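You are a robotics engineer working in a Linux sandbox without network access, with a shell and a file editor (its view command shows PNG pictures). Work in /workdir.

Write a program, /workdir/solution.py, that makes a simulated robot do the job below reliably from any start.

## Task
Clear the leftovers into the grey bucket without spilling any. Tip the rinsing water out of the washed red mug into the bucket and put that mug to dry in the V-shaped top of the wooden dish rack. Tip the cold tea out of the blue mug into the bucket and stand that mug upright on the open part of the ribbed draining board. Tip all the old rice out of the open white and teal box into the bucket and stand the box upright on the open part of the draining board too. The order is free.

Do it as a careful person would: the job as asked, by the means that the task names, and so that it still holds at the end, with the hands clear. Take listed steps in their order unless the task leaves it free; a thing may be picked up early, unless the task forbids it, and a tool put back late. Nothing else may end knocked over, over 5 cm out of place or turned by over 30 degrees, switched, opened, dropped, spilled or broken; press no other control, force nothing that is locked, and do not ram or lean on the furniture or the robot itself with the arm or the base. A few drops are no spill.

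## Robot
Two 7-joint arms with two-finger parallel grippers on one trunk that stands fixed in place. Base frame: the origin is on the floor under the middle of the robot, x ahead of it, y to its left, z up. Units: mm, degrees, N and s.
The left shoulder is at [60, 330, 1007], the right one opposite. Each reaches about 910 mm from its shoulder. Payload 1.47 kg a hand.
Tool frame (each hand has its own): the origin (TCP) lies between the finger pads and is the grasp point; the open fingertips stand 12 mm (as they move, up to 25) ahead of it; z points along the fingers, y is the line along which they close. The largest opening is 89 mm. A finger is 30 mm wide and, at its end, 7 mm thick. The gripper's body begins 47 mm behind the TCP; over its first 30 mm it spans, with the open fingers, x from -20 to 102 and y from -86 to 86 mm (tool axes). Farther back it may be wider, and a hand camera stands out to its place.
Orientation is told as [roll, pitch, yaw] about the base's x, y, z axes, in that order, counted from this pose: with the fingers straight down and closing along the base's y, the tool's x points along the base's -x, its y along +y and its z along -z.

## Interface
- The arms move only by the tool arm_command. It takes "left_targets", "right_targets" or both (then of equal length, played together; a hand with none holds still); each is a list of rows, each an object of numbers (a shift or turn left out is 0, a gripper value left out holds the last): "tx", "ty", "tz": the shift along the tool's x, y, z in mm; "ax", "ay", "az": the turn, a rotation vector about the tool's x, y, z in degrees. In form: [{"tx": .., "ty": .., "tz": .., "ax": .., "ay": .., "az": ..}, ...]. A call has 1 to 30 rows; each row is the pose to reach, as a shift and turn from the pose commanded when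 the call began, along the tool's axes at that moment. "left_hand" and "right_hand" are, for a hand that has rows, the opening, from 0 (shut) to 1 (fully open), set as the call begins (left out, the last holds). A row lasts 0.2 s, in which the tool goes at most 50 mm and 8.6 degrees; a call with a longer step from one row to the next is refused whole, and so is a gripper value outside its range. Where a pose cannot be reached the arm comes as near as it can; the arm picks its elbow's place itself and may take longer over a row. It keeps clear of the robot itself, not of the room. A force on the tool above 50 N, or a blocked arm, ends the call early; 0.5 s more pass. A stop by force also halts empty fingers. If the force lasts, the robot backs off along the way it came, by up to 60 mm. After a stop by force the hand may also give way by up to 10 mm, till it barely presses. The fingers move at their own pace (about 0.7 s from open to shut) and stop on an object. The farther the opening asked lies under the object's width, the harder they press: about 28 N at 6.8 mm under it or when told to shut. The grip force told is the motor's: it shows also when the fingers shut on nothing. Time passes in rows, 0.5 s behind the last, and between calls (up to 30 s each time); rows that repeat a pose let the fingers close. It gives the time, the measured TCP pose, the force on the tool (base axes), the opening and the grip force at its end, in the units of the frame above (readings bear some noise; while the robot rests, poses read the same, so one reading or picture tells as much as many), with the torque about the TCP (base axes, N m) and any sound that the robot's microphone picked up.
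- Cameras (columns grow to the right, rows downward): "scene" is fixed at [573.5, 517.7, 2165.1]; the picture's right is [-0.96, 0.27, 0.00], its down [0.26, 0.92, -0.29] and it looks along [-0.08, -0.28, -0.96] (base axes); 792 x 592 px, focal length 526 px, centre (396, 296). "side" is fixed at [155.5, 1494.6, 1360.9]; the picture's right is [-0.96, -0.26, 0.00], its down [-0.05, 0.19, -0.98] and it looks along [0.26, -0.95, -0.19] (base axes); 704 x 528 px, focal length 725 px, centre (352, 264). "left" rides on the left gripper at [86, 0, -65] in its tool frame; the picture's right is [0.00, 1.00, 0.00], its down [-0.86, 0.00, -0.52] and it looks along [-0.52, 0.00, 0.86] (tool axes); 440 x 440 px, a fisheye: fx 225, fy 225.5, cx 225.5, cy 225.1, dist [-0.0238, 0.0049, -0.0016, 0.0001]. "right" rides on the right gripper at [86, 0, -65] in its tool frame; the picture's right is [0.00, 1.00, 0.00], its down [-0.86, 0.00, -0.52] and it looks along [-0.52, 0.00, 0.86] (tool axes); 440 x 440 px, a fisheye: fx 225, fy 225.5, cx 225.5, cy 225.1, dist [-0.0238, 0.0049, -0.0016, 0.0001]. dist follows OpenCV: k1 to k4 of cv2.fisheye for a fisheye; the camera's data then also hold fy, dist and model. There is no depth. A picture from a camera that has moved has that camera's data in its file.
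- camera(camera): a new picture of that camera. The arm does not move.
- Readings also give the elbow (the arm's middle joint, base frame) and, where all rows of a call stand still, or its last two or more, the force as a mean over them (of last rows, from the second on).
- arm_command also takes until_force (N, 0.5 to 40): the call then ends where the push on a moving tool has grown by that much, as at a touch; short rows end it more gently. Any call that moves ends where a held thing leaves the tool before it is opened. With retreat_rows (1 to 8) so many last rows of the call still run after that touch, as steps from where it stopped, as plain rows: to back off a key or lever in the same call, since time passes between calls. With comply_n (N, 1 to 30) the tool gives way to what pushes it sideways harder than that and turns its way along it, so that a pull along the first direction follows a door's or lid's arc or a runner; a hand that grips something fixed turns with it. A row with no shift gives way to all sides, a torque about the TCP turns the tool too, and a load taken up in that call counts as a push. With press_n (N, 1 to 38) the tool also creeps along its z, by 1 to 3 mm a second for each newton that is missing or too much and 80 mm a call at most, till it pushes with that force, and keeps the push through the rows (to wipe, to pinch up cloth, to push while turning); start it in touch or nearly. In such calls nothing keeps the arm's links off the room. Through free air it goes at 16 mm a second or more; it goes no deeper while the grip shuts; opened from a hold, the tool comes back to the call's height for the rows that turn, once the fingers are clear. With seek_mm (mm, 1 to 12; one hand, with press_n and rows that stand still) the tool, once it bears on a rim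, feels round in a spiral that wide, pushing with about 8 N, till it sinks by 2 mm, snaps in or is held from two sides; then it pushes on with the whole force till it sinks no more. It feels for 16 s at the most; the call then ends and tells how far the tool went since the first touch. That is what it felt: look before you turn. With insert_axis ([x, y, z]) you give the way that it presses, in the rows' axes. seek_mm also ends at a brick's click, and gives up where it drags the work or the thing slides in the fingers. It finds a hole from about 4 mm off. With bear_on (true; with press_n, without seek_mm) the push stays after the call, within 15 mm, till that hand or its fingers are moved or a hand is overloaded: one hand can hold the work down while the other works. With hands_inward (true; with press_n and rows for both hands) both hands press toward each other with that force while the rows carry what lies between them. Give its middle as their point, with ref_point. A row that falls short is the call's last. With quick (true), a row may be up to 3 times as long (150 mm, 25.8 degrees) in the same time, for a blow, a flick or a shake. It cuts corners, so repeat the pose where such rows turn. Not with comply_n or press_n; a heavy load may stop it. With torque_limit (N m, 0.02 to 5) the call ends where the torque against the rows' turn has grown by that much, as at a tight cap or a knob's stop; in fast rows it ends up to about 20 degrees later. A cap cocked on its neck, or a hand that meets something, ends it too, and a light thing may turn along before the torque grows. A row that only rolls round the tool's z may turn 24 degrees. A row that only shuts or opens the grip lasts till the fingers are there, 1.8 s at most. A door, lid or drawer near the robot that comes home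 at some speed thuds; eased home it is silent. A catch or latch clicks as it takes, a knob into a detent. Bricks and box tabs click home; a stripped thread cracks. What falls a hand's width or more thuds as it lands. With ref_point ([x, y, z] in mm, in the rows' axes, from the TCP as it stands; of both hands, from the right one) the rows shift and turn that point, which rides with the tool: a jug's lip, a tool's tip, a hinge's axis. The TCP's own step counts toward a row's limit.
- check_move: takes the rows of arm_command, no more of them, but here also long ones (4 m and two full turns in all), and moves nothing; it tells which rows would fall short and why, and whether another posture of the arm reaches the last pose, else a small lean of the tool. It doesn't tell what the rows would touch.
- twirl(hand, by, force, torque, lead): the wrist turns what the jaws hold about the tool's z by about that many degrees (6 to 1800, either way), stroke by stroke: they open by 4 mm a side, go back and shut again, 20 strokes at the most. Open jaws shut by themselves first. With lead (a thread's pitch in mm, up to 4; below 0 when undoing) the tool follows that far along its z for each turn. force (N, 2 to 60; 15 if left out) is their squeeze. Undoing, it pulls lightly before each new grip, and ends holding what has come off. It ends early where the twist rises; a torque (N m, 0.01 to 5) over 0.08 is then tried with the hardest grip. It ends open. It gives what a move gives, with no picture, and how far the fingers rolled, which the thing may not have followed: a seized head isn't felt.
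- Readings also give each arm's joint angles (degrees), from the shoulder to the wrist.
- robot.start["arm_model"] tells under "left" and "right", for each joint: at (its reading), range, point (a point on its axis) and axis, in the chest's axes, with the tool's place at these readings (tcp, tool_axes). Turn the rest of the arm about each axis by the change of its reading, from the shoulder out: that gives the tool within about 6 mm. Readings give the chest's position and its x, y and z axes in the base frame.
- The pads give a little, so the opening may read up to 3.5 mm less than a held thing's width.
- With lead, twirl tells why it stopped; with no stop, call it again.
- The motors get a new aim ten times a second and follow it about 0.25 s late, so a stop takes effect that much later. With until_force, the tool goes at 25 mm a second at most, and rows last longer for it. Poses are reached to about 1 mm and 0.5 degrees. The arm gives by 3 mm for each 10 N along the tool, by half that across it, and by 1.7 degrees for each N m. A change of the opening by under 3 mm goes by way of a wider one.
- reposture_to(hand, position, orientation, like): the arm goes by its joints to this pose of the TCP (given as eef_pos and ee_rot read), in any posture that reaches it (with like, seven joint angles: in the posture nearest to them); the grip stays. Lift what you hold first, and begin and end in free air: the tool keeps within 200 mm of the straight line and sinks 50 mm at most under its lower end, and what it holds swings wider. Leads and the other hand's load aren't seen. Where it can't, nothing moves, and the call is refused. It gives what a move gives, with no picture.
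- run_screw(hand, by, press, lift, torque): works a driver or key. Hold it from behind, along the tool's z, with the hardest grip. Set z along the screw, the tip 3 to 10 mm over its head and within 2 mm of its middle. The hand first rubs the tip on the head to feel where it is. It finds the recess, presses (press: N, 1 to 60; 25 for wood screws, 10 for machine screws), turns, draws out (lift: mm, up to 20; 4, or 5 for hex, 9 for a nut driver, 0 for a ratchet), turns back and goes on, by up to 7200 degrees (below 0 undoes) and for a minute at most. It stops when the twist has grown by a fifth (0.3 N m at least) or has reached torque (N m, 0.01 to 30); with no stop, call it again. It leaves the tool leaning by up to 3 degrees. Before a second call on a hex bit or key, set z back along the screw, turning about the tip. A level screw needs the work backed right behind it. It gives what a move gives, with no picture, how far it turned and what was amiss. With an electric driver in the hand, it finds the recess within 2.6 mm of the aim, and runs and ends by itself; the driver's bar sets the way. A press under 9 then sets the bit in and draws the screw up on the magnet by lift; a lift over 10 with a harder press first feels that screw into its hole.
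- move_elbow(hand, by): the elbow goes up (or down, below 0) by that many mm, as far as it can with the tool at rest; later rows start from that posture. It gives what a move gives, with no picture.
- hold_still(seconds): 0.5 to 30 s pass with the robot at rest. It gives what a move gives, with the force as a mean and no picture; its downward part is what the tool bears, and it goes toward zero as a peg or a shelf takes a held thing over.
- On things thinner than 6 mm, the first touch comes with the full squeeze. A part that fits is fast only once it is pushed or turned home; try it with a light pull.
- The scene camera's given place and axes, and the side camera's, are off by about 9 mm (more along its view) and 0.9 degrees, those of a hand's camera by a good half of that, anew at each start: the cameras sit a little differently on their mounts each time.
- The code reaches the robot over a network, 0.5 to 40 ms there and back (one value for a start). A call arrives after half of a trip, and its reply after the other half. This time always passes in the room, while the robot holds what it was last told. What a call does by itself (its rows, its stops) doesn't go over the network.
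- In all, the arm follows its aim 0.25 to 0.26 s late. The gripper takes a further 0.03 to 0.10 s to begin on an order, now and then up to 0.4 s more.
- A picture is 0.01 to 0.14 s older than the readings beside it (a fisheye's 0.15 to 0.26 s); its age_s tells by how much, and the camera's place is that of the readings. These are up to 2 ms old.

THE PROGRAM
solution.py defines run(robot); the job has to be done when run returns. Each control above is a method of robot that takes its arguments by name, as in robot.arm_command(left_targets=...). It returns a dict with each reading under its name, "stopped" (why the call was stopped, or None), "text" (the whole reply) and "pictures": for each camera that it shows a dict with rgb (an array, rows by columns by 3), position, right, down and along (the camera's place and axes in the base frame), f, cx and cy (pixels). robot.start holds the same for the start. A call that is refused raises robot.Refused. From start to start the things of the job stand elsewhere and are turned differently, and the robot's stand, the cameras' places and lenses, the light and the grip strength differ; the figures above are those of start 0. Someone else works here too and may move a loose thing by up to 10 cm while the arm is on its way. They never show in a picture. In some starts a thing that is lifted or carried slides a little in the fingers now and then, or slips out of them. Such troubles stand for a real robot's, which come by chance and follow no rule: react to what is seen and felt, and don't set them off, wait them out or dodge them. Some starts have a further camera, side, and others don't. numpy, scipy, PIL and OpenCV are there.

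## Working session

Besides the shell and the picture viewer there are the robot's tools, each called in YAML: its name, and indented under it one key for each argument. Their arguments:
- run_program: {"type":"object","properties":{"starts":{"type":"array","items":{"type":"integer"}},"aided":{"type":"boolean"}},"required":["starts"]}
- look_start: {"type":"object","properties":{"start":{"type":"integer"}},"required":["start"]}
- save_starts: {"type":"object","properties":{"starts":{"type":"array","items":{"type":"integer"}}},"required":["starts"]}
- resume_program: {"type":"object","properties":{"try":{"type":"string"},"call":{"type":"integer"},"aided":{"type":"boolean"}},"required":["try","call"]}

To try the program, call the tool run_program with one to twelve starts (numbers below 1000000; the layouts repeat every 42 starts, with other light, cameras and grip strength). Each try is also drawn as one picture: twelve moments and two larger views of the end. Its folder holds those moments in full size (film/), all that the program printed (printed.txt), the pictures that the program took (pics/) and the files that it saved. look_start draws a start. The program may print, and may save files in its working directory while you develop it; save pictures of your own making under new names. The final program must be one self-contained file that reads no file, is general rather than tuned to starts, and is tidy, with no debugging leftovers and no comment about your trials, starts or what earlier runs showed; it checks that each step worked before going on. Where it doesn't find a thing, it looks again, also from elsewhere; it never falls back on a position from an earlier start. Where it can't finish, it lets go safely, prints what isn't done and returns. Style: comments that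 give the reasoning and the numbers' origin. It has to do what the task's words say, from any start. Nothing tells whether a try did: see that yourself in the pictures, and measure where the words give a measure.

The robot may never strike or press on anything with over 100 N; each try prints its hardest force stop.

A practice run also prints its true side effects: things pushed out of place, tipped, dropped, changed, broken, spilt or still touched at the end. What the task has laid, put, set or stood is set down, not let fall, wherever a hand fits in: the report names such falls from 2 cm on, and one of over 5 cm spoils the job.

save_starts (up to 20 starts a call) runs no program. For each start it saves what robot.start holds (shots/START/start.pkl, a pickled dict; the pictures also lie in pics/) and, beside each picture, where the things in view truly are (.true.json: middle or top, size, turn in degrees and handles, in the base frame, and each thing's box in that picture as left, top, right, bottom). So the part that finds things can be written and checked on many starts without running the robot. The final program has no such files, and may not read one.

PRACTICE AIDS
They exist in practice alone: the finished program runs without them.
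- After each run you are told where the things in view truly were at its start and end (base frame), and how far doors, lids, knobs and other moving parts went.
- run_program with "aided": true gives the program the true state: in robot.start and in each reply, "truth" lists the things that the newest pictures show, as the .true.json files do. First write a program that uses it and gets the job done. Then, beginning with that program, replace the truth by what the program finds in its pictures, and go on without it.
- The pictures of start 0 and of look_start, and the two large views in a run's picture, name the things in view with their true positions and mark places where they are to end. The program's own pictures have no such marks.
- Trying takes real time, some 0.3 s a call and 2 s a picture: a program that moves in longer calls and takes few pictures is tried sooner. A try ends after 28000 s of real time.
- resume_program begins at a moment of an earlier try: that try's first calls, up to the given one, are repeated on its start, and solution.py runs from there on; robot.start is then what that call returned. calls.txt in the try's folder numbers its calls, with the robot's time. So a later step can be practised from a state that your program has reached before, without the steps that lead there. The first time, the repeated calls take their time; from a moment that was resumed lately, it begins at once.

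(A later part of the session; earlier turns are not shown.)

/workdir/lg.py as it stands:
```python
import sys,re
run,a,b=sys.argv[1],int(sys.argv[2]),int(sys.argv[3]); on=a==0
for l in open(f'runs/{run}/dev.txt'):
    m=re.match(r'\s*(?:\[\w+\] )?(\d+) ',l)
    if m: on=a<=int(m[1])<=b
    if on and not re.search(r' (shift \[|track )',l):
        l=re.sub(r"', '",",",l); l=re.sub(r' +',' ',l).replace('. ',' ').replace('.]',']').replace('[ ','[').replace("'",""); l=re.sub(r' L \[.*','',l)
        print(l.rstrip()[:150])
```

View /workdir/start0/pics/000_side.png

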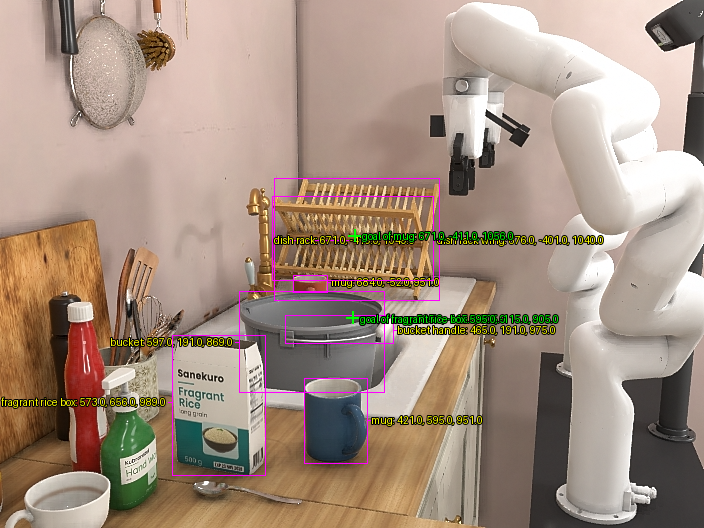

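run_program:
  starts: [504000,336008,714009,966015,147016,273019,546022,798023,357024,651026,882027,462030]

```text
start 504000: the program ran to its end; ended at 411 s after 178 calls; force stops 0; side effects: none; picture: runs/023_start504000/film.png
truly, at the start (base frame, mm): mug middle [684.0, -52.0, 951.0], turned 111.0 degrees; bucket middle [597.0, 191.0, 869.0], turned -90.0 degrees; dish rack top [671.0, -411.0, 1056.0], turned -90.0 degrees; mug middle [421.0, 595.0, 951.0], turned 140.0 degrees; draining board top [595.0, -115.0, 905.0], turned -90.0 degrees; fragrant rice box middle [573.0, 656.0, 989.0], turned 176.0 degrees; bucket handle middle [465.0, 191.0, 975.0], turned to 93.0 degrees (shut 93.0, open -93.0); dish rack middle [671.0, -419.0, 1049.0], turned -90.0 degrees; dish rack wing middle [676.0, -401.0, 1040.0], turned to -0.0 degrees (shut 72.0, open 0.0)
truly, at the end (base frame, mm): mug middle [599.0, -418.0, 1107.0], turned -91.0 degrees; bucket middle [597.0, 191.0, 869.0], turned -90.0 degrees; dish rack top [671.0, -411.0, 1056.0], turned -90.0 degrees; mug middle [657.0, -118.0, 952.0], turned 122.0 degrees; draining board top [595.0, -115.0, 905.0], turned -90.0 degrees; fragrant rice box middle [537.0, -95.0, 989.0], turned 90.0 degrees; bucket handle middle [465.0, 191.0, 975.0], turned to 93.0 degrees (shut 93.0, open -93.0)
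truly, parts that move: bucket handle turns from 93 (shut) to -93 (open) degrees: 93 at the start, 93 to 93 on the way, 93 at the end; dish rack wing turns from 72 (shut) to 0 (open) degrees: -0 at the start, -0 to -0 on the way, -0 at the end; cup shelf turns from 85 (shut) to 0 (open) degrees: -0 at the start, -0 to -0 on the way, -0 at the end; tap spout turns from 0 (shut) to 40 (open) degrees: -0 at the start, -0 to -0 on the way, -0 at the end; tap lever turns from 0 (shut) to 30 (open) degrees: 0 at the start, 0 to 0 on the way, 0 at the end; tap heat collar turns from 0 (shut) to 70 (open) degrees: 0 at the start, 0 to 0 on the way, 0 at the end; soap dispenser pump slides from 0 (shut) to 13 (open) mm: -0 at the start, -0 to -0 on the way, -0 at the end; pepper mill head turns from 0 (shut) to 360 (open) degrees: -0 at the start, -0 to -0 on the way, -0 at the end
The blue mug has moved in the fingers.
The rice box has moved in the fingers.
The red mug is emptied and in its place.
The blue mug is emptied and in its place.
The rice box is emptied and in its place.

start 336008: the program ran to its end; ended at 408 s after 180 calls; force stops 0; side effects: none; picture: runs/023_start336008/film.png
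truly, at the start (base frame, mm): mug middle [479.0, -154.0, 952.0], turned 43.0 degrees; bucket middle [547.0, 141.0, 869.0], turned -90.0 degrees; dish rack top [621.0, -461.0, 1056.0], turned -90.0 degrees; mug middle [336.0, 540.0, 951.0], turned -168.0 degrees; draining board top [545.0, -165.0, 905.0], turned -90.0 degrees; fragrant rice box middle [554.0, 606.0, 989.0], turned 154.0 degrees; bucket handle middle [414.0, 141.0, 975.0], turned to 93.0 degrees (shut 93.0, open -93.0); tap spout middle [714.0, -10.0, 1160.0], turned to -0.0 degrees (shut 0.0, open 40.0)
truly, at the end (base frame, mm): mug middle [539.0, -464.0, 1109.0], turned -90.0 degrees; bucket middle [547.0, 141.0, 869.0], turned -90.0 degrees; dish rack top [621.0, -461.0, 1056.0], turned -90.0 degrees; mug middle [597.0, -176.0, 952.0], turned 170.0 degrees; draining board top [545.0, -165.0, 905.0], turned -90.0 degrees; fragrant rice box middle [472.0, -173.0, 990.0], turned 91.0 degrees; bucket handle middle [415.0, 141.0, 975.0], turned to 93.0 degrees (shut 93.0, open -93.0); dish rack wing middle [625.0, -451.0, 1040.0], turned to -0.0 degrees (shut 72.0, open 0.0); dish rack middle [621.0, -469.0, 1049.0], turned -90.0 degrees
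truly, parts that move: bucket handle turns from 93 (shut) to -93 (open) degrees: 93 at the start, 93 to 93 on the way, 93 at the end; tap spout turns from 0 (shut) to 40 (open) degrees: -0 at the start, -0 to -0 on the way, -0 at the end; soap dispenser pump slides from 0 (shut) to 13 (open) mm: -0 at the start, -0 to -0 on the way, -0 at the end; cup shelf turns from 85 (shut) to 0 (open) degrees: -0 at the start, -0 to -0 on the way, -0 at the end; dish rack wing turns from 72 (shut) to 0 (open) degrees: -0 at the start, -0 to -0 on the way, -0 at the end; tap lever turns from 0 (shut) to 30 (open) degrees: 0 at the start, 0 to 0 on the way, 0 at the end; tap heat collar turns from 0 (shut) to 70 (open) degrees: 0 at the start, 0 to 0 on the way, 0 at the end; pepper mill head turns from 0 (shut) to 360 (open) degrees: -0 at the start, -0 to -0 on the way, -0 at the end
The red mug has moved in the fingers.
The red mug has moved in the fingers.
The red mug has moved in the fingers.
The rice box has moved in the fingers.
The red mug is emptied and in its place.
The blue mug is emptied and in its place.
The rice box is emptied and in its place.

start 714009: the program ran to its end; ended at 406 s after 180 calls; force stops 0; side effects: none; picture: runs/023_start714009/film.png
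truly, at the start (base frame, mm): mug middle [529.0, -52.0, 951.0], turned -102.0 degrees; bucket middle [497.0, 191.0, 869.0], turned -90.0 degrees; dish rack top [571.0, -411.0, 1056.0], turned -90.0 degrees; mug middle [254.0, 663.0, 951.0], turned -58.0 degrees; draining board top [495.0, -115.0, 905.0], turned -90.0 degrees; fragrant rice box middle [424.0, 544.0, 989.0], turned -134.0 degrees; bucket handle middle [365.0, 191.0, 975.0], turned to 93.0 degrees (shut 93.0, open -93.0); tap spout middle [664.0, 40.0, 1160.0], turned to -0.0 degrees (shut 0.0, open 40.0); tap lever middle [681.0, 59.0, 1010.0], turned to 0.0 degrees (shut 0.0, open 30.0)
truly, at the end (base frame, mm): mug middle [496.0, -398.0, 1109.0], turned 87.0 degrees; bucket middle [497.0, 191.0, 869.0], turned -90.0 degrees; dish rack top [571.0, -411.0, 1056.0], turned -90.0 degrees; mug middle [418.0, -85.0, 952.0], turned -178.0 degrees; draining board top [495.0, -115.0, 905.0], turned -90.0 degrees; fragrant rice box middle [564.0, -117.0, 990.0], turned 105.0 degrees; dish rack middle [571.0, -419.0, 1049.0], turned -90.0 degrees; bucket handle middle [365.0, 191.0, 975.0], turned to 93.0 degrees (shut 93.0, open -93.0); dish rack wing middle [576.0, -401.0, 1040.0], turned to -0.0 degrees (shut 72.0, open 0.0); cup shelf middle [579.0, -268.0, 965.0], turned to -0.0 degrees (shut 85.0, open 0.0)
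truly, parts that move: bucket handle turns from 93 (shut) to -93 (open) degrees: 93 at the start, 93 to 93 on the way, 93 at the end; tap spout turns from 0 (shut) to 40 (open) degrees: -0 at the start, -0 to -0 on the way, -0 at the end; tap lever turns from 0 (shut) to 30 (open) degrees: 0 at the start, 0 to 0 on the way, 0 at the end; soap dispenser pump slides from 0 (shut) to 13 (open) mm: -0 at the start, -0 to -0 on the way, -0 at the end; tap heat collar turns from 0 (shut) to 70 (open) degrees: 0 at the start, 0 to 0 on the way, 0 at the end; cup shelf turns from 85 (shut) to 0 (open) degrees: -0 at the start, -0 to -0 on the way, -0 at the end; dish rack wing turns from 72 (shut) to 0 (open) degrees: -0 at the start, -0 to -0 on the way, -0 at the end; pepper mill head turns from 0 (shut) to 360 (open) degrees: -0 at the start, -0 to -0 on the way, -0 at the end
The red mug is emptied and in its place.
The blue mug is emptied and in its place.
The rice box is emptied and in its place.

start 966015: the program ran to its end; ended at 493 s after 211 calls; force stops 0; side effects: none; picture: runs/023_start966015/film.png
truly, at the start (base frame, mm): mug middle [423.0, -117.0, 952.0], turned 43.0 degrees; bucket middle [508.0, 211.0, 869.0], turned -90.0 degrees; dish rack top [571.0, -411.0, 1056.0], turned -90.0 degrees; mug middle [261.0, 525.0, 951.0], turned -36.0 degrees; draining board top [495.0, -115.0, 905.0], turned -90.0 degrees; fragrant rice box middle [510.0, 604.0, 989.0], turned -57.0 degrees; bucket handle middle [375.0, 211.0, 975.0], turned to 93.0 degrees (shut 93.0, open -93.0); tap spout middle [664.0, 40.0, 1160.0], turned to -0.0 degrees (shut 0.0, open 40.0); tap lever middle [681.0, 59.0, 1010.0], turned to 0.0 degrees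 (shut 0.0, open 30.0)
truly, at the end (base frame, mm): mug middle [490.0, -413.0, 1109.0], turned -90.0 degrees; bucket middle [508.0, 211.0, 869.0], turned -90.0 degrees; dish rack top [571.0, -411.0, 1056.0], turned -90.0 degrees; mug middle [549.0, -128.0, 952.0], turned 166.0 degrees; draining board top [495.0, -115.0, 905.0], turned -90.0 degrees; fragrant rice box middle [435.0, -115.0, 990.0], turned -75.0 degrees; bucket handle middle [375.0, 211.0, 975.0], turned to 93.0 degrees (shut 93.0, open -93.0); dish rack middle [571.0, -419.0, 1049.0], turned -90.0 degrees; dish rack wing middle [576.0, -401.0, 1040.0], turned to -0.0 degrees (shut 72.0, open 0.0); cup shelf middle [579.0, -268.0, 965.0], turned to -0.0 degrees (shut 85.0, open 0.0)
truly, parts that move: bucket handle turns from 93 (shut) to -93 (open) degrees: 93 at the start, 93 to 93 on the way, 93 at the end; tap spout turns from 0 (shut) to 40 (open) degrees: -0 at the start, -0 to -0 on the way, -0 at the end; tap lever turns from 0 (shut) to 30 (open) degrees: 0 at the start, 0 to 0 on the way, 0 at the end; soap dispenser pump slides from 0 (shut) to 13 (open) mm: -0 at the start, -0 to -0 on the way, -0 at the end; tap heat collar turns from 0 (shut) to 70 (open) degrees: 0 at the start, 0 to 0 on the way, 0 at the end; cup shelf turns from 85 (shut) to 0 (open) degrees: -0 at the start, -0 to -0 on the way, -0 at the end; dish rack wing turns from 72 (shut) to 0 (open) degrees: -0 at the start, -0 to -0 on the way, -0 at the end; pepper mill head turns from 0 (shut) to 360 (open) degrees: -0 at the start, -0 to -0 on the way, -0 at the end
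The red mug has moved in the fingers.
The red mug has moved in the fingers.
The red mug is emptied and in its place.
The blue mug is emptied and in its place.
The rice box is emptied and in its place.

start 147016: the program ran to its end; ended at 385 s after 178 calls; force stops 0; side effects: none; picture: runs/023_start147016/film.png
truly, at the start (base frame, mm): mug middle [466.0, -144.0, 952.0], turned 109.0 degrees; bucket middle [497.0, 141.0, 869.0], turned -90.0 degrees; dish rack top [571.0, -445.0, 1056.0], turned -100.0 degrees; mug middle [270.0, 582.0, 951.0], turned 77.0 degrees; fragrant rice box middle [409.0, 563.0, 989.0], turned 104.0 degrees; bucket handle middle [364.0, 141.0, 975.0], turned to 93.0 degrees (shut 93.0, open -93.0); tap spout middle [664.0, -10.0, 1160.0], turned to -0.0 degrees (shut 0.0, open 40.0); tap lever middle [681.0, 9.0, 1010.0], turned to 0.0 degrees (shut 0.0, open 30.0)
truly, at the end (base frame, mm): mug middle [554.0, -440.0, 1112.0], turned -91.0 degrees; bucket middle [497.0, 141.0, 869.0], turned -90.0 degrees; dish rack top [571.0, -445.0, 1056.0], turned -100.0 degrees; mug middle [559.0, -149.0, 952.0], turned 101.0 degrees; draining board top [495.0, -165.0, 905.0], turned -90.0 degrees; fragrant rice box middle [449.0, -99.0, 989.0], turned -1.0 degrees; dish rack middle [570.0, -453.0, 1049.0], turned -100.0 degrees; dish rack wing middle [578.0, -436.0, 1040.0], turned to -0.0 degrees (shut 72.0, open 0.0); bucket handle middle [365.0, 141.0, 975.0], turned to 93.0 degrees (shut 93.0, open -93.0); cup shelf middle [604.0, -306.0, 965.0], turned to -0.0 degrees (shut 85.0, open 0.0); teaspoon middle [400.0, 685.0, 911.0], turned 5.0 degrees
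truly, parts that move: bucket handle turns from 93 (shut) to -93 (open) degrees: 93 at the start, 93 to 93 on the way, 93 at the end; tap spout turns from 0 (shut) to 40 (open) degrees: -0 at the start, -0 to -0 on the way, -0 at the end; tap lever turns from 0 (shut) to 30 (open) degrees: 0 at the start, 0 to 0 on the way, 0 at the end; soap dispenser pump slides from 0 (shut) to 13 (open) mm: -0 at the start, -0 to -0 on the way, -0 at the end; tap heat collar turns from 0 (shut) to 70 (open) degrees: 0 at the start, 0 to 0 on the way, 0 at the end; cup shelf turns from 85 (shut) to 0 (open) degrees: -0 at the start, -0 to -0 on the way, -0 at the end; dish rack wing turns from 72 (shut) to 0 (open) degrees: -0 at the start, -0 to -0 on the way, -0 at the end; pepper mill head turns from 0 (shut) to 360 (open) degrees: -0 at the start, -0 to -0 on the way, -0 at the end
The red mug is emptied and in its place.
The blue mug is emptied and in its place.
The rice box is emptied and in its place.

start 273019: the program ran to its end; ended at 395 s after 183 calls; force stops 0; side effects: none; picture: runs/023_start273019/film.png
truly, at the start (base frame, mm): mug middle [612.0, -79.0, 952.0], turned 177.0 degrees; bucket middle [597.0, 191.0, 869.0], turned -90.0 degrees; dish rack top [671.0, -411.0, 1056.0], turned -90.0 degrees; mug middle [367.0, 590.0, 951.0], turned 54.0 degrees; draining board top [595.0, -115.0, 905.0], turned -90.0 degrees; fragrant rice box middle [523.0, 549.0, 989.0], turned -50.0 degrees; bucket handle middle [465.0, 191.0, 975.0], turned to 93.0 degrees (shut 93.0, open -93.0); tap spout middle [764.0, 40.0, 1160.0], turned to -0.0 degrees (shut 0.0, open 40.0)
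truly, at the end (base frame, mm): mug middle [649.0, -407.0, 1112.0], turned -52.0 degrees; bucket middle [597.0, 191.0, 869.0], turned -90.0 degrees; dish rack top [671.0, -411.0, 1056.0], turned -90.0 degrees; mug middle [675.0, -138.0, 952.0], turned -41.0 degrees; draining board top [595.0, -115.0, 905.0], turned -90.0 degrees; fragrant rice box middle [533.0, -112.0, 989.0], turned -59.0 degrees; bucket handle middle [465.0, 191.0, 975.0], turned to 93.0 degrees (shut 93.0, open -93.0)
truly, parts that move: bucket handle turns from 93 (shut) to -93 (open) degrees: 93 at the start, 93 to 93 on the way, 93 at the end; tap spout turns from 0 (shut) to 40 (open) degrees: -0 at the start, -0 to -0 on the way, -0 at the end; cup shelf turns from 85 (shut) to 0 (open) degrees: -0 at the start, -0 to -0 on the way, -0 at the end; dish rack wing turns from 72 (shut) to 0 (open) degrees: -0 at the start, -0 to -0 on the way, -0 at the end; tap lever turns from 0 (shut) to 30 (open) degrees: 0 at the start, 0 to 0 on the way, 0 at the end; tap heat collar turns from 0 (shut) to 70 (open) degrees: 0 at the start, 0 to 0 on the way, 0 at the end; soap dispenser pump slides from 0 (shut) to 13 (open) mm: -0 at the start, -0 to -0 on the way, -0 at the end; spray bottle trigger turns from 0 (shut) to 20 (open) degrees: -0 at the start, -0 to -0 on the way, -0 at the end
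The red mug has moved in the fingers.
The rice box has moved in the fingers.
The red mug is emptied and in its place.
The blue mug is emptied and in its place.
The rice box is emptied and in its place.

start 546022: the program ran to its end; ended at 385 s after 179 calls; force stops 0; side effects: none; picture: runs/023_start546022/film.png
truly, at the start (base frame, mm): mug middle [481.0, -106.0, 951.0], turned 113.0 degrees; bucket middle [497.0, 141.0, 869.0], turned -90.0 degrees; dish rack top [563.0, -458.0, 1056.0], turned -87.0 degrees; mug middle [274.0, 533.0, 951.0], turned 42.0 degrees; draining board top [495.0, -165.0, 905.0], turned -90.0 degrees; fragrant rice box middle [448.0, 536.0, 989.0], turned -160.0 degrees; bucket handle middle [364.0, 141.0, 975.0], turned to 93.0 degrees (shut 93.0, open -93.0); tap spout middle [664.0, -10.0, 1160.0], turned to -0.0 degrees (shut 0.0, open 40.0); tap lever middle [681.0, 9.0, 1010.0], turned to 0.0 degrees (shut 0.0, open 30.0)
truly, at the end (base frame, mm): mug middle [542.0, -460.0, 1112.0], turned -86.0 degrees; bucket middle [497.0, 141.0, 869.0], turned -90.0 degrees; dish rack top [563.0, -458.0, 1056.0], turned -87.0 degrees; mug middle [562.0, -166.0, 952.0], turned 88.0 degrees; draining board top [495.0, -165.0, 905.0], turned -90.0 degrees; fragrant rice box middle [434.0, -152.0, 989.0], turned 90.0 degrees; dish rack wing middle [567.0, -448.0, 1040.0], turned to -0.0 degrees (shut 72.0, open 0.0); dish rack middle [563.0, -466.0, 1049.0], turned -87.0 degrees; cup shelf middle [564.0, -315.0, 965.0], turned to -0.0 degrees (shut 85.0, open 0.0); bucket handle middle [365.0, 141.0, 975.0], turned to 93.0 degrees (shut 93.0, open -93.0); teaspoon middle [400.0, 685.0, 911.0], turned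 5.0 degrees
truly, parts that move: bucket handle turns from 93 (shut) to -93 (open) degrees: 93 at the start, 93 to 93 on the way, 93 at the end; tap spout turns from 0 (shut) to 40 (open) degrees: -0 at the start, -0 to -0 on the way, -0 at the end; tap lever turns from 0 (shut) to 30 (open) degrees: 0 at the start, 0 to 0 on the way, 0 at the end; soap dispenser pump slides from 0 (shut) to 13 (open) mm: -0 at the start, -0 to -0 on the way, -0 at the end; pepper mill head turns from 0 (shut) to 360 (open) degrees: -0 at the start, -0 to -0 on the way, -0 at the end; tap heat collar turns from 0 (shut) to 70 (open) degrees: 0 at the start, 0 to 0 on the way, 0 at the end; cup shelf turns from 85 (shut) to 0 (open) degrees: -0 at the start, -0 to -0 on the way, -0 at the end; dish rack wing turns from 72 (shut) to 0 (open) degrees: -0 at the start, -0 to -0 on the way, -0 at the end
The red mug is emptied and in its place.
The blue mug is emptied and in its place.
The rice box is emptied and in its place.

start 798023: the program ran to its end; ended at 442 s after 200 calls; force stops 0; side effects: none; picture: runs/023_start798023/film.png
truly, at the start (base frame, mm): mug middle [410.0, -182.0, 953.0], turned -149.0 degrees; bucket middle [497.0, 191.0, 869.0], turned -90.0 degrees; dish rack top [571.0, -411.0, 1056.0], turned -90.0 degrees; mug middle [275.0, 525.0, 951.0], turned -87.0 degrees; draining board top [495.0, -115.0, 905.0], turned -90.0 degrees; fragrant rice box middle [486.0, 571.0, 989.0], turned 56.0 degrees; bucket handle middle [365.0, 191.0, 975.0], turned to 93.0 degrees (shut 93.0, open -93.0); tap spout middle [664.0, 40.0, 1160.0], turned to -0.0 degrees (shut 0.0, open 40.0); tap lever middle [681.0, 59.0, 1010.0], turned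 to 0.0 degrees (shut 0.0, open 30.0)
truly, at the end (base frame, mm): mug middle [495.0, -406.0, 1111.0], turned -78.0 degrees; bucket middle [497.0, 191.0, 869.0], turned -90.0 degrees; dish rack top [571.0, -411.0, 1056.0], turned -90.0 degrees; mug middle [548.0, -127.0, 952.0], turned 168.0 degrees; draining board top [495.0, -115.0, 905.0], turned -90.0 degrees; fragrant rice box middle [454.0, -51.0, 989.0], turned 0.0 degrees; dish rack middle [571.0, -419.0, 1049.0], turned -90.0 degrees; bucket handle middle [365.0, 191.0, 975.0], turned to 93.0 degrees (shut 93.0, open -93.0); dish rack wing middle [576.0, -401.0, 1040.0], turned to -0.0 degrees (shut 72.0, open 0.0); cup shelf middle [579.0, -268.0, 965.0], turned to -0.0 degrees (shut 85.0, open 0.0)
truly, parts that move: bucket handle turns from 93 (shut) to -93 (open) degrees: 93 at the start, 93 to 93 on the way, 93 at the end; tap spout turns from 0 (shut) to 40 (open) degrees: -0 at the start, -0 to -0 on the way, -0 at the end; tap lever turns from 0 (shut) to 30 (open) degrees: 0 at the start, 0 to 0 on the way, 0 at the end; soap dispenser pump slides from 0 (shut) to 13 (open) mm: -0 at the start, -0 to -0 on the way, -0 at the end; tap heat collar turns from 0 (shut) to 70 (open) degrees: 0 at the start, 0 to 0 on the way, 0 at the end; cup shelf turns from 85 (shut) to 0 (open) degrees: -0 at the start, -0 to -0 on the way, -0 at the end; dish rack wing turns from 72 (shut) to 0 (open) degrees: -0 at the start, -0 to -0 on the way, -0 at the end; pepper mill head turns from 0 (shut) to 360 (open) degrees: -0 at the start, -0 to -0 on the way, -0 at the end
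The red mug is emptied and in its place.
The blue mug is emptied and in its place.
The rice box is emptied and in its place.

start 357024: the program ran to its end; ended at 401 s after 178 calls; force stops 0; side effects: none; picture: runs/023_start357024/film.png
truly, at the start (base frame, mm): mug middle [552.0, -186.0, 952.0], turned -155.0 degrees; bucket middle [497.0, 141.0, 869.0], turned -90.0 degrees; dish rack top [571.0, -461.0, 1056.0], turned -90.0 degrees; mug middle [255.0, 480.0, 951.0], turned -54.0 degrees; draining board top [495.0, -165.0, 905.0], turned -90.0 degrees; fragrant rice box middle [480.0, 466.0, 989.0], turned 152.0 degrees; bucket handle middle [364.0, 141.0, 975.0], turned to 93.0 degrees (shut 93.0, open -93.0); tap spout middle [664.0, -10.0, 1160.0], turned to -0.0 degrees (shut 0.0, open 40.0)
truly, at the end (base frame, mm): mug middle [498.0, -447.0, 1109.0], turned 87.0 degrees; bucket middle [497.0, 141.0, 869.0], turned -90.0 degrees; dish rack top [571.0, -461.0, 1056.0], turned -90.0 degrees; mug middle [550.0, -172.0, 952.0], turned 148.0 degrees; draining board top [495.0, -165.0, 905.0], turned -90.0 degrees; fragrant rice box middle [424.0, -170.0, 990.0], turned 89.0 degrees; dish rack wing middle [576.0, -451.0, 1040.0], turned to -0.0 degrees (shut 72.0, open 0.0); dish rack middle [571.0, -469.0, 1049.0], turned -90.0 degrees; cup shelf middle [579.0, -318.0, 965.0], turned to -0.0 degrees (shut 85.0, open 0.0); bucket handle middle [365.0, 141.0, 975.0], turned to 93.0 degrees (shut 93.0, open -93.0); teaspoon middle [400.0, 685.0, 911.0], turned 5.0 degrees
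truly, parts that move: bucket handle turns from 93 (shut) to -93 (open) degrees: 93 at the start, 93 to 93 on the way, 93 at the end; tap spout turns from 0 (shut) to 40 (open) degrees: -0 at the start, -0 to -0 on the way, -0 at the end; soap dispenser pump slides from 0 (shut) to 13 (open) mm: -0 at the start, -0 to -0 on the way, -0 at the end; pepper mill head turns from 0 (shut) to 360 (open) degrees: -0 at the start, -0 to -0 on the way, -0 at the end; tap lever turns from 0 (shut) to 30 (open) degrees: 0 at the start, 0 to 0 on the way, 0 at the end; cup shelf turns from 85 (shut) to 0 (open) degrees: -0 at the start, -0 to -0 on the way, -0 at the end; tap heat collar turns from 0 (shut) to 70 (open) degrees: 0 at the start, 0 to 0 on the way, 0 at the end; dish rack wing turns from 72 (shut) to 0 (open) degrees: -0 at the start, -0 to -0 on the way, -0 at the end
The red mug has moved in the fingers.
The blue mug has moved in the fingers.
The red mug is emptied and in its place.
The blue mug is emptied and in its place.
The rice box is emptied and in its place.

start 651026: the program ran to its end; ended at 534 s after 241 calls; force stops 0; side effects: none; picture: runs/023_start651026/film.png
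truly, at the start (base frame, mm): mug middle [574.0, -118.0, 951.0], turned -29.0 degrees; bucket middle [597.0, 141.0, 869.0], turned -90.0 degrees; dish rack top [661.0, -431.0, 1056.0], turned -95.0 degrees; mug middle [334.0, 590.0, 951.0], turned -84.0 degrees; draining board top [595.0, -165.0, 905.0], turned -90.0 degrees; fragrant rice box middle [492.0, 576.0, 989.0], turned 59.0 degrees; bucket handle middle [464.0, 141.0, 975.0], turned to 93.0 degrees (shut 93.0, open -93.0)
truly, at the end (base frame, mm): mug middle [552.0, -415.0, 1110.0], turned -48.0 degrees; bucket middle [597.0, 141.0, 869.0], turned -90.0 degrees; dish rack top [661.0, -430.0, 1056.0], turned -95.0 degrees; mug middle [644.0, -147.0, 952.0], turned -176.0 degrees; draining board top [595.0, -165.0, 905.0], turned -90.0 degrees; fragrant rice box middle [545.0, -99.0, 989.0], turned 0.0 degrees
truly, parts that move: bucket handle turns from 93 (shut) to -93 (open) degrees: 93 at the start, 93 to 93 on the way, 93 at the end; soap dispenser pump slides from 0 (shut) to 13 (open) mm: -0 at the start, -0 to -0 on the way, -0 at the end; tap spout turns from 0 (shut) to 40 (open) degrees: -0 at the start, -0 to -0 on the way, -0 at the end; cup shelf turns from 85 (shut) to 0 (open) degrees: -0 at the start, -0 to -0 on the way, -0 at the end; dish rack wing turns from 72 (shut) to 0 (open) degrees: -0 at the start, -0 to -0 on the way, -0 at the end; tap lever turns from 0 (shut) to 30 (open) degrees: 0 at the start, 0 to 0 on the way, 0 at the end; tap heat collar turns from 0 (shut) to 70 (open) degrees: 0 at the start, 0 to 0 on the way, 0 at the end
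The red mug has moved in the fingers.
The red mug has moved in the fingers.
The red mug has moved in the fingers.
The red mug has moved in the fingers.
The red mug has moved in the fingers.
The rice box has moved in the fingers.
The red mug is emptied and in its place.
The blue mug is emptied and in its place.
The rice box is emptied and in its place.

start 882027: the program ran to its end; ended at 452 s after 210 calls; force stops 0; side effects: none; picture: runs/023_start882027/film.png
truly, at the start (base frame, mm): mug middle [521.0, -113.0, 952.0], turned -82.0 degrees; bucket middle [547.0, 191.0, 869.0], turned -90.0 degrees; dish rack top [621.0, -411.0, 1056.0], turned -90.0 degrees; mug middle [380.0, 496.0, 951.0], turned -4.0 degrees; fragrant rice box middle [527.0, 643.0, 989.0], turned -45.0 degrees; bucket handle middle [415.0, 191.0, 975.0], turned to 93.0 degrees (shut 93.0, open -93.0); tap spout middle [714.0, 40.0, 1160.0], turned to -0.0 degrees (shut 0.0, open 40.0)
truly, at the end (base frame, mm): mug middle [605.0, -405.0, 1112.0], turned 85.0 degrees; bucket middle [547.0, 191.0, 869.0], turned -90.0 degrees; dish rack top [621.0, -411.0, 1056.0], turned -90.0 degrees; mug middle [596.0, -127.0, 952.0], turned 165.0 degrees; draining board top [545.0, -115.0, 905.0], turned -90.0 degrees; fragrant rice box middle [470.0, -99.0, 989.0], turned -90.0 degrees; bucket handle middle [415.0, 191.0, 975.0], turned to 93.0 degrees (shut 93.0, open -93.0); dish rack middle [621.0, -419.0, 1049.0], turned -90.0 degrees; dish rack wing middle [626.0, -401.0, 1040.0], turned to -0.0 degrees (shut 72.0, open 0.0); cup shelf middle [629.0, -268.0, 965.0], turned to -0.0 degrees (shut 85.0, open 0.0)
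truly, parts that move: bucket handle turns from 93 (shut) to -93 (open) degrees: 93 at the start, 93 to 93 on the way, 93 at the end; tap spout turns from 0 (shut) to 40 (open) degrees: -0 at the start, -0 to -0 on the way, -0 at the end; soap dispenser pump slides from 0 (shut) to 13 (open) mm: -0 at the start, -0 to -0 on the way, -0 at the end; cup shelf turns from 85 (shut) to 0 (open) degrees: -0 at the start, -0 to -0 on the way, -0 at the end; dish rack wing turns from 72 (shut) to 0 (open) degrees: -0 at the start, -0 to -0 on the way, -0 at the end; tap lever turns from 0 (shut) to 30 (open) degrees: 0 at the start, 0 to 0 on the way, 0 at the end; tap heat collar turns from 0 (shut) to 70 (open) degrees: 0 at the start, 0 to 0 on the way, 0 at the end; pepper mill head turns from 0 (shut) to 360 (open) degrees: -0 at the start, -0 to -0 on the way, -0 at the end
The red mug is emptied and in its place.
The blue mug is emptied and in its place.
The rice box is emptied and in its place.

start 462030: the program ran to its end; ended at 459 s after 212 calls; force stops 0; side effects: none; picture: runs/023_start462030/film.png
truly, at the start (base frame, mm): mug middle [596.0, -49.0, 951.0], turned -34.0 degrees; bucket middle [550.0, 203.0, 869.0], turned -92.0 degrees; dish rack top [621.0, -411.0, 1056.0], turned -90.0 degrees; mug middle [552.0, 539.0, 951.0], turned -68.0 degrees; draining board top [545.0, -115.0, 905.0], turned -90.0 degrees; fragrant rice box middle [442.0, 556.0, 989.0], turned 80.0 degrees; bucket handle middle [417.0, 207.0, 975.0], turned to 93.0 degrees (shut 93.0, open -93.0); tap spout middle [714.0, 40.0, 1160.0], turned to -0.0 degrees (shut 0.0, open 40.0)
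truly, at the end (base frame, mm): mug middle [600.0, -407.0, 1112.0], turned -69.0 degrees; bucket middle [550.0, 203.0, 869.0], turned -92.0 degrees; dish rack top [621.0, -411.0, 1056.0], turned -90.0 degrees; mug middle [593.0, -126.0, 952.0], turned 168.0 degrees; draining board top [545.0, -115.0, 905.0], turned -90.0 degrees; fragrant rice box middle [499.0, -49.0, 989.0], turned 0.0 degrees; bucket handle middle [417.0, 207.0, 975.0], turned to 93.0 degrees (shut 93.0, open -93.0); dish rack middle [621.0, -419.0, 1049.0], turned -90.0 degrees; dish rack wing middle [626.0, -401.0, 1040.0], turned to -0.0 degrees (shut 72.0, open 0.0)
truly, parts that move: bucket handle turns from 93 (shut) to -93 (open) degrees: 93 at the start, 93 to 93 on the way, 93 at the end; tap spout turns from 0 (shut) to 40 (open) degrees: -0 at the start, -0 to -0 on the way, -0 at the end; soap dispenser pump slides from 0 (shut) to 13 (open) mm: -0 at the start, -0 to -0 on the way, -0 at the end; cup shelf turns from 85 (shut) to 0 (open) degrees: -0 at the start, -0 to -0 on the way, -0 at the end; dish rack wing turns from 72 (shut) to 0 (open) degrees: -0 at the start, -0 to -0 on the way, -0 at the end; tap lever turns from 0 (shut) to 30 (open) degrees: 0 at the start, 0 to 0 on the way, 0 at the end; tap heat collar turns from 0 (shut) to 70 (open) degrees: 0 at the start, 0 to 0 on the way, 0 at the end; pepper mill head turns from 0 (shut) to 360 (open) degrees: -0 at the start, -0 to -0 on the way, -0 at the end
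The red mug is emptied and in its place.
The blue mug is emptied and in its place.
The rice box is emptied and in its place.
```

```bash
cd /workdir; python3 chk.py 023 2>&1 | cut -c1-150; python3 lg.py 023_start651026 60 140 | cut -c1-110 | grep -v "^The"
```

```text
23_start147016 min: mug 0.28 box 0.38 hold 0.42 lie 0.38 plans 3 offs 0
23_start273019 min: mug 0.26 box 0.33 hold 0.40 lie 0.38 plans 3 offs 0
23_start336008 min: mug 0.24 box 0.40 hold 0.40 lie 0.44 plans 3 offs 0
23_start357024 min: mug 0.26 box 0.39 hold 0.37 lie 0.40 plans 3 offs 0
23_start462030 min: mug 0.26 box 0.38 hold 0.38 lie 0.39 plans 4 offs 0
23_start504000 min: mug 0.23 box 0.42 hold 0.39 lie 0.42 plans 3 offs 0
23_start546022 min: mug 0.28 box 0.38 hold 0.35 lie 0.42 plans 3 offs 1
23_start651026 min: mug 0.26 box 0.38 hold 0.36 lie 0.41 plans 4 offs 0
23_start714009 min: mug 0.29 box 0.40 hold 0.39 lie 0.42 plans 3 offs 0
23_start798023 min: mug 0.28 box 0.34 hold 0.36 lie 0.41 plans 4 offs 0
23_start882027 min: mug 0.28 box 0.38 hold 0.38 lie 0.41 plans 4 offs 0
23_start966015 min: mug 0.26 box 0.38 hold 0.38 lie 0.41 plans 4 offs 0
64 t120 find red mug (596.0,-120.5,135.0) 0.36 1.22 0.75
64 t120 plan red mug [46 0 7 76 180] 0.31 [take,unseat,lift,to_bucket,tip,to_rack,lay]
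70 t135 find red mug (597.6,-119.2,135.0) 0.32 1.02 0.86
74 t146 stage unseat 89.0 77.2
76 t147 hold [45.2 0 5.7 75.8 180 ] 0.42 0.42 0.42
77 t152 stage lift 89.0 77.2
79 t153 hold [44.8 0 5.7 75.4 180 ] 0.44 0.44 0.44
80 t158 stage to_bucket 89.0 77.2
82 t159 hold [44.2 0 7.2 82.4 180 ] 0.45 0.45 0.45
82 t159 replan (to_bucket,tip,to_rack,lay) 0.61
83 t163 stage to_bucket 89.0 77.2
85 t164 hold [44.2 0 7 82.2 180 ] 0.45 0.45 0.45
89 t179 stage tip 89.0 77.2
91 t180 hold [44.5 0 7.9 84.2 180 ] 0.47 0.47 0.47
92 t186 weight 2.97
94 t194 stage to_rack 89.0 77.2
96 t195 hold [20.7 0 10.2 86 180 ] 0.41 0.36 0.41
96 t195 replan (to_rack,lay) 0.74
98 t200 stage to_rack 89.0 77.2
100 t201 hold [20.7 0 10.2 86.1 180 ] 0.41 0.41 0.41
102 t209 down [0.9 0.2 8.5] 89.0 77.2
104 t210 hold [6.7 0 11.1 87 180 ] 0.37 0.37 0.37
105 t214 replan (to_rack,lay) 0.67
107 t216 stage to_rack 89.0 77.2
109 t218 hold [6.7 0 11.1 87.1 180 ] 0.38 0.38 0.38
111 t227 down [1.5 -0.9 -4.6] 89.0 77.2
113 t228 hold [6.7 0 11.1 87 180 ] 0.37 0.37 0.37
114 t236 arc [2.1 -2.3 12.4] [3 -3.5 1.7]
116 t237 hold [32.2 0 10.2 84.1 180 ] 0.47 0.28 0.47
117 t241 replan (to_rack,lay) 0.74
119 t244 stage to_rack 89.0 77.2
121 t245 hold [32.2 0 9.8 84.3 180 ] 0.45 0.45 0.45
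124 t257 down [-1.5 -0.7 -4.2] 89.0 77.2
126 t258 hold [32.6 0 10.3 83.7 180 ] 0.46 0.46 0.46
127 t267 arc [-0.4 -2.2 7.3] [3.2 -4.2 2.9]
129 t268 hold [35.6 0 9.8 83.5 180 ] 0.47 0.47 0.47
130 t273 replan (to_rack,lay) 0.72
132 t276 stage to_rack 89.0 77.2
134 t277 hold [36.8 0 9.6 83.4 180 ] 0.46 0.46 0.46
137 t290 down [-1.6 -2.1 -9.2] 89.0 77.2
139 t291 hold [36.7 0 10 83.1 180 ] 0.47 0.47 0.47
140 t299 arc [-1.1 -2.3 2.1] [2.7 -2.7 1.5]
```

View /workdir/v/a.png

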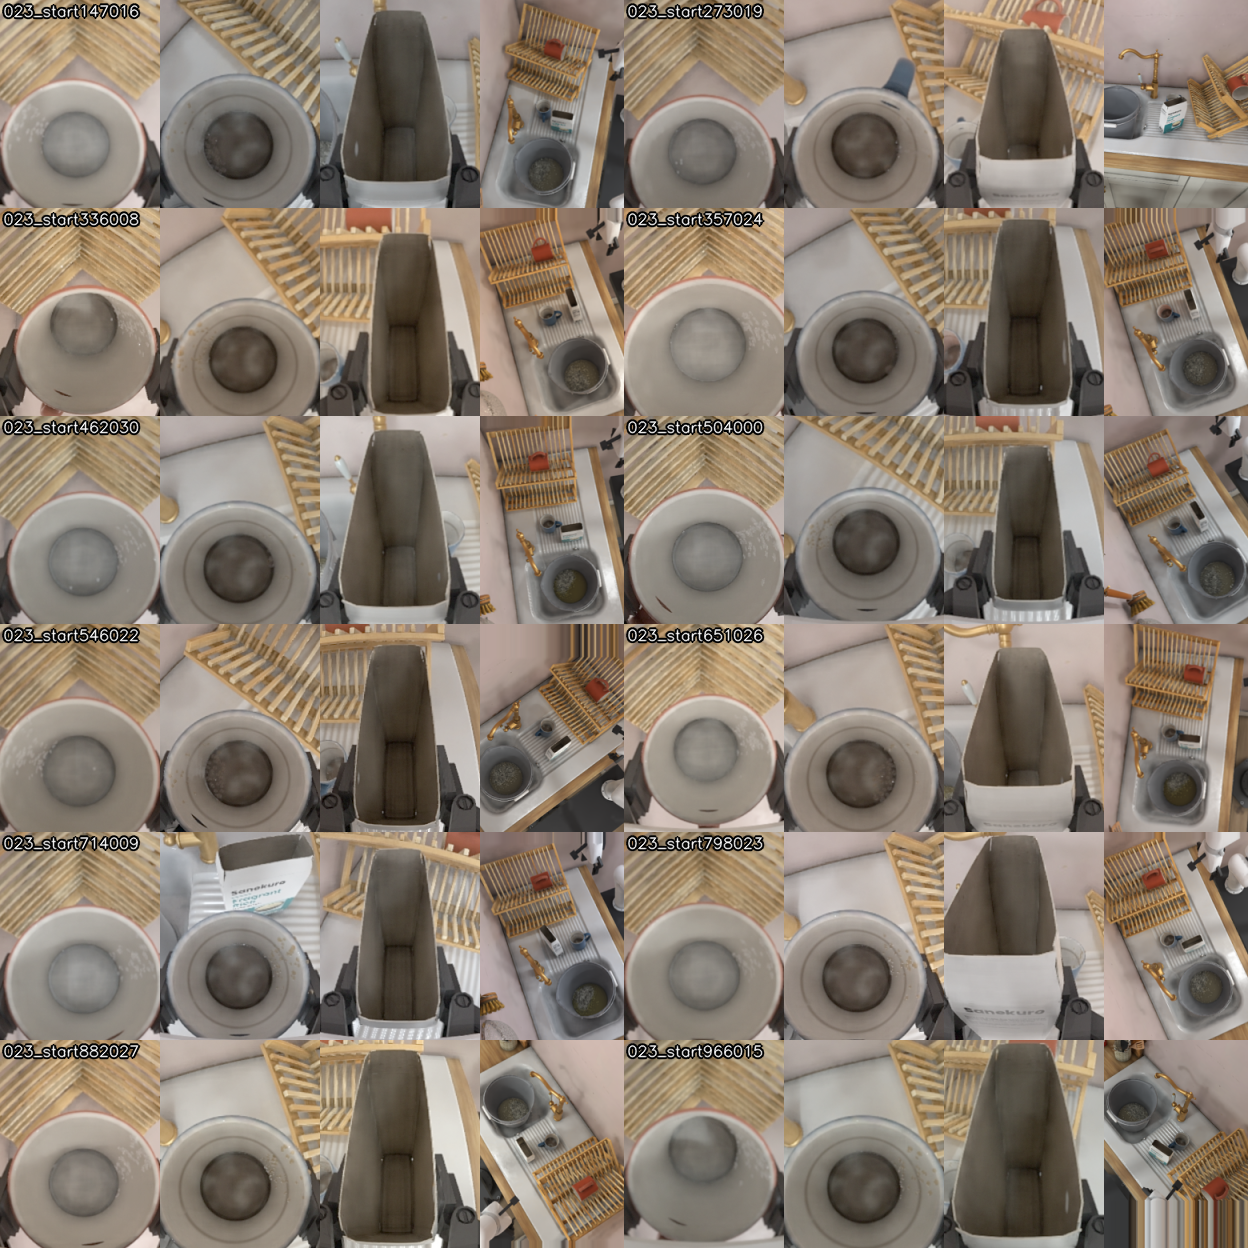

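```bash
cd /workdir && cat build.py && python3 build.py final && grep -n "NOTE\|pickle\|open(\|truth\|import" solution.py; awk 'length>110' solution.py | wc -l; wc -l solution.py; python3 -m pyflakes solution.py 2>&1 | head; sed -n 42,135p solution.py
```

```text
import sys,glob,re
parts=[open(f).read() for f in sorted(glob.glob('/workdir/src/[a-f]_*.py'))]
src=''.join(parts)
open('/workdir/core.py','w').write(src)
if len(sys.argv)>1:
    if sys.argv[1]=='final':
        src=src.replace('\nNOTE = lambda *a: None\n','')
        src=re.sub(r'(?m)^ *NOTE\(.*\)\n','',src); assert 'NOTE' not in src
    else: src+=''.join(open(f).read() for f in sys.argv[1:])
    compile(src,'solution.py','exec'); open('/workdir/solution.py','w').write(src)
9:import contextlib
10:import copy
11:from dataclasses import dataclass
13:import cv2
14:import numpy as np
15:from scipy.spatial.transform import Rotation
0
1860 solution.py
python3.13: No module named pyflakes

def wrap(a):
    return (a + 180.0) % 360.0 - 180.0


def level(angle):
    """Level unit vectors with these headings."""
    angle = np.asarray(angle, float)
    return np.stack([cosd(angle), sind(angle), np.zeros_like(angle)], -1)


def turn(axis, angle):
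    """Rotation matrices about one unit axis, for any array of angles in degrees."""
    k = np.cross(np.eye(3), axis)
    angle = np.asarray(angle, float)[..., None, None]
    return np.eye(3) + sind(angle) * k + (1 - cosd(angle)) * (k @ k)


X, Y, Z = np.eye(3)


def tool_axes(pose):
    """A pose is [x, y, z, heading, lean, roll]. The fingers lean from straight down toward
    the heading; at roll 0 they close level, with the camera on top. So whatever is held
    stays upright while only the place and the heading change."""
    return turn(Z, pose[..., 3]) @ turn(Y, -pose[..., 4]) @ turn(X, 180.0) @ turn(Z, pose[..., 5])


def rotate(axes, points):
    return (axes @ points[..., None])[..., 0]


def ring(radius, z, count):
    return radius * level(np.arange(count) * 360.0 / count) + z * Z


def mesh(*values):
    """Every combination of the values, one to a row."""
    return np.stack(np.meshgrid(*values, indexing="ij"), -1).reshape(-1, len(values)).astype(float)


@dataclass
class Place:
    """Where something stands: the middle of its foot and its heading."""
    x: float
    y: float
    yaw: float = 0.0
    z: float = COUNTER_Z

    @property
    def point(self):
        return np.array([self.x, self.y, self.z])

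    def outward(self, points):
        return np.asarray(points, float) @ turn(Z, self.yaw).T + self.point

    def inward(self, points):
        return (points - self.point) @ turn(Z, self.yaw)

    def apart(self, other):
        return np.hypot(self.x - other.x, self.y - other.y)

# --------------------------------------------------------------------------------------
# The arm and the room as shapes
# --------------------------------------------------------------------------------------

# Balls that cover the right arm's links in the outline of the side pictures: link, place
# from the shoulder with all joints at zero, radius. The left arm is its mirror image.
LINK_BALLS = np.array([
    (0, 0, 0, -180, 52), (0, 0, 0, -90, 52), (0, 0, 0, 0, 56), (0, 0, 55, 0, 52),
    (1, 0, 95, 0, 50), (1, 0, 95, 62, 48), (1, 0, 95, 125, 48), (1, 0, 50, 125, 50),
    (1, 0, 0, 130, 52), (2, 0, 0, 200, 48), (2, 25, 0, 250, 48), (2, 52, 0, 293, 52),
    (2, 52, -45, 293, 48), (3, 52, -88, 293, 48), (3, 14, -88, 335, 46), (3, -25, -86, 375, 48),
    (3, -25, -45, 375, 46), (3, -25, 0, 375, 50), (3, -25, 0, 440, 45), (4, -25, 0, 500, 45),
    (4, -25, -45, 560, 42), (4, -25, -60, 636, 45), (5, -25, 10, 636, 48), (5, -101, 0, 636, 52),
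    (5, -101, 0, 700, 45)], float)
SHOULDER, UPPER_ARM, ELBOW, WRIST = 4, 9, 11, 19     # where these begin among the balls
# The same for the open hand in the tool frame: body, box on its back, camera and stalk,
# knuckles, and last the fingers.
HAND_BALLS = np.array(
    [(0, 0, -145, 44), (0, 18, -110, 40), (0, -18, -110, 40), (0, 28, -72, 28),
     (0, -28, -72, 28), (-42, 0, -97, 26), (86, 0, -65, 18), (58, 0, -90, 12)]
    + [(x, side * y, z, r) for x, y, z, r in
       ((0, 75, -68, 13), (0, 64, -48, 15), (0, 52, -25, 15), (8, 51, 2, 10), (-8, 51, 2, 10))
       for side in (1, -1)], float)
FINGER_BALLS = 6
CAMERA_PLACE = np.array([86.0, 0.0, -65.0])
CAMERA_AXES = np.array([(0, -0.856, -0.517), (1, 0, 0), (0, -0.517, 0.856)])    # right, down, along

MUG_POINTS = np.vstack([ring(MUG_RADIUS, z, 8) for z in (0, MUG_HEIGHT / 2, MUG_HEIGHT)]
                       + [[(62, 0, 82), (HANDLE_REACH, 0, HANDLE_HEIGHT), (62, 0, 28)]])
BOX_POINTS = mesh([-0.5, 0, 0.5], [-0.5, 0.5], np.linspace(0, 1, 5)) * (BOX_LENGTH, BOX_WIDTH, BOX_HEIGHT)
TILT_TO_SPARE = 13.0      # a full thing may swing back this far between the pads as it is tipped
```

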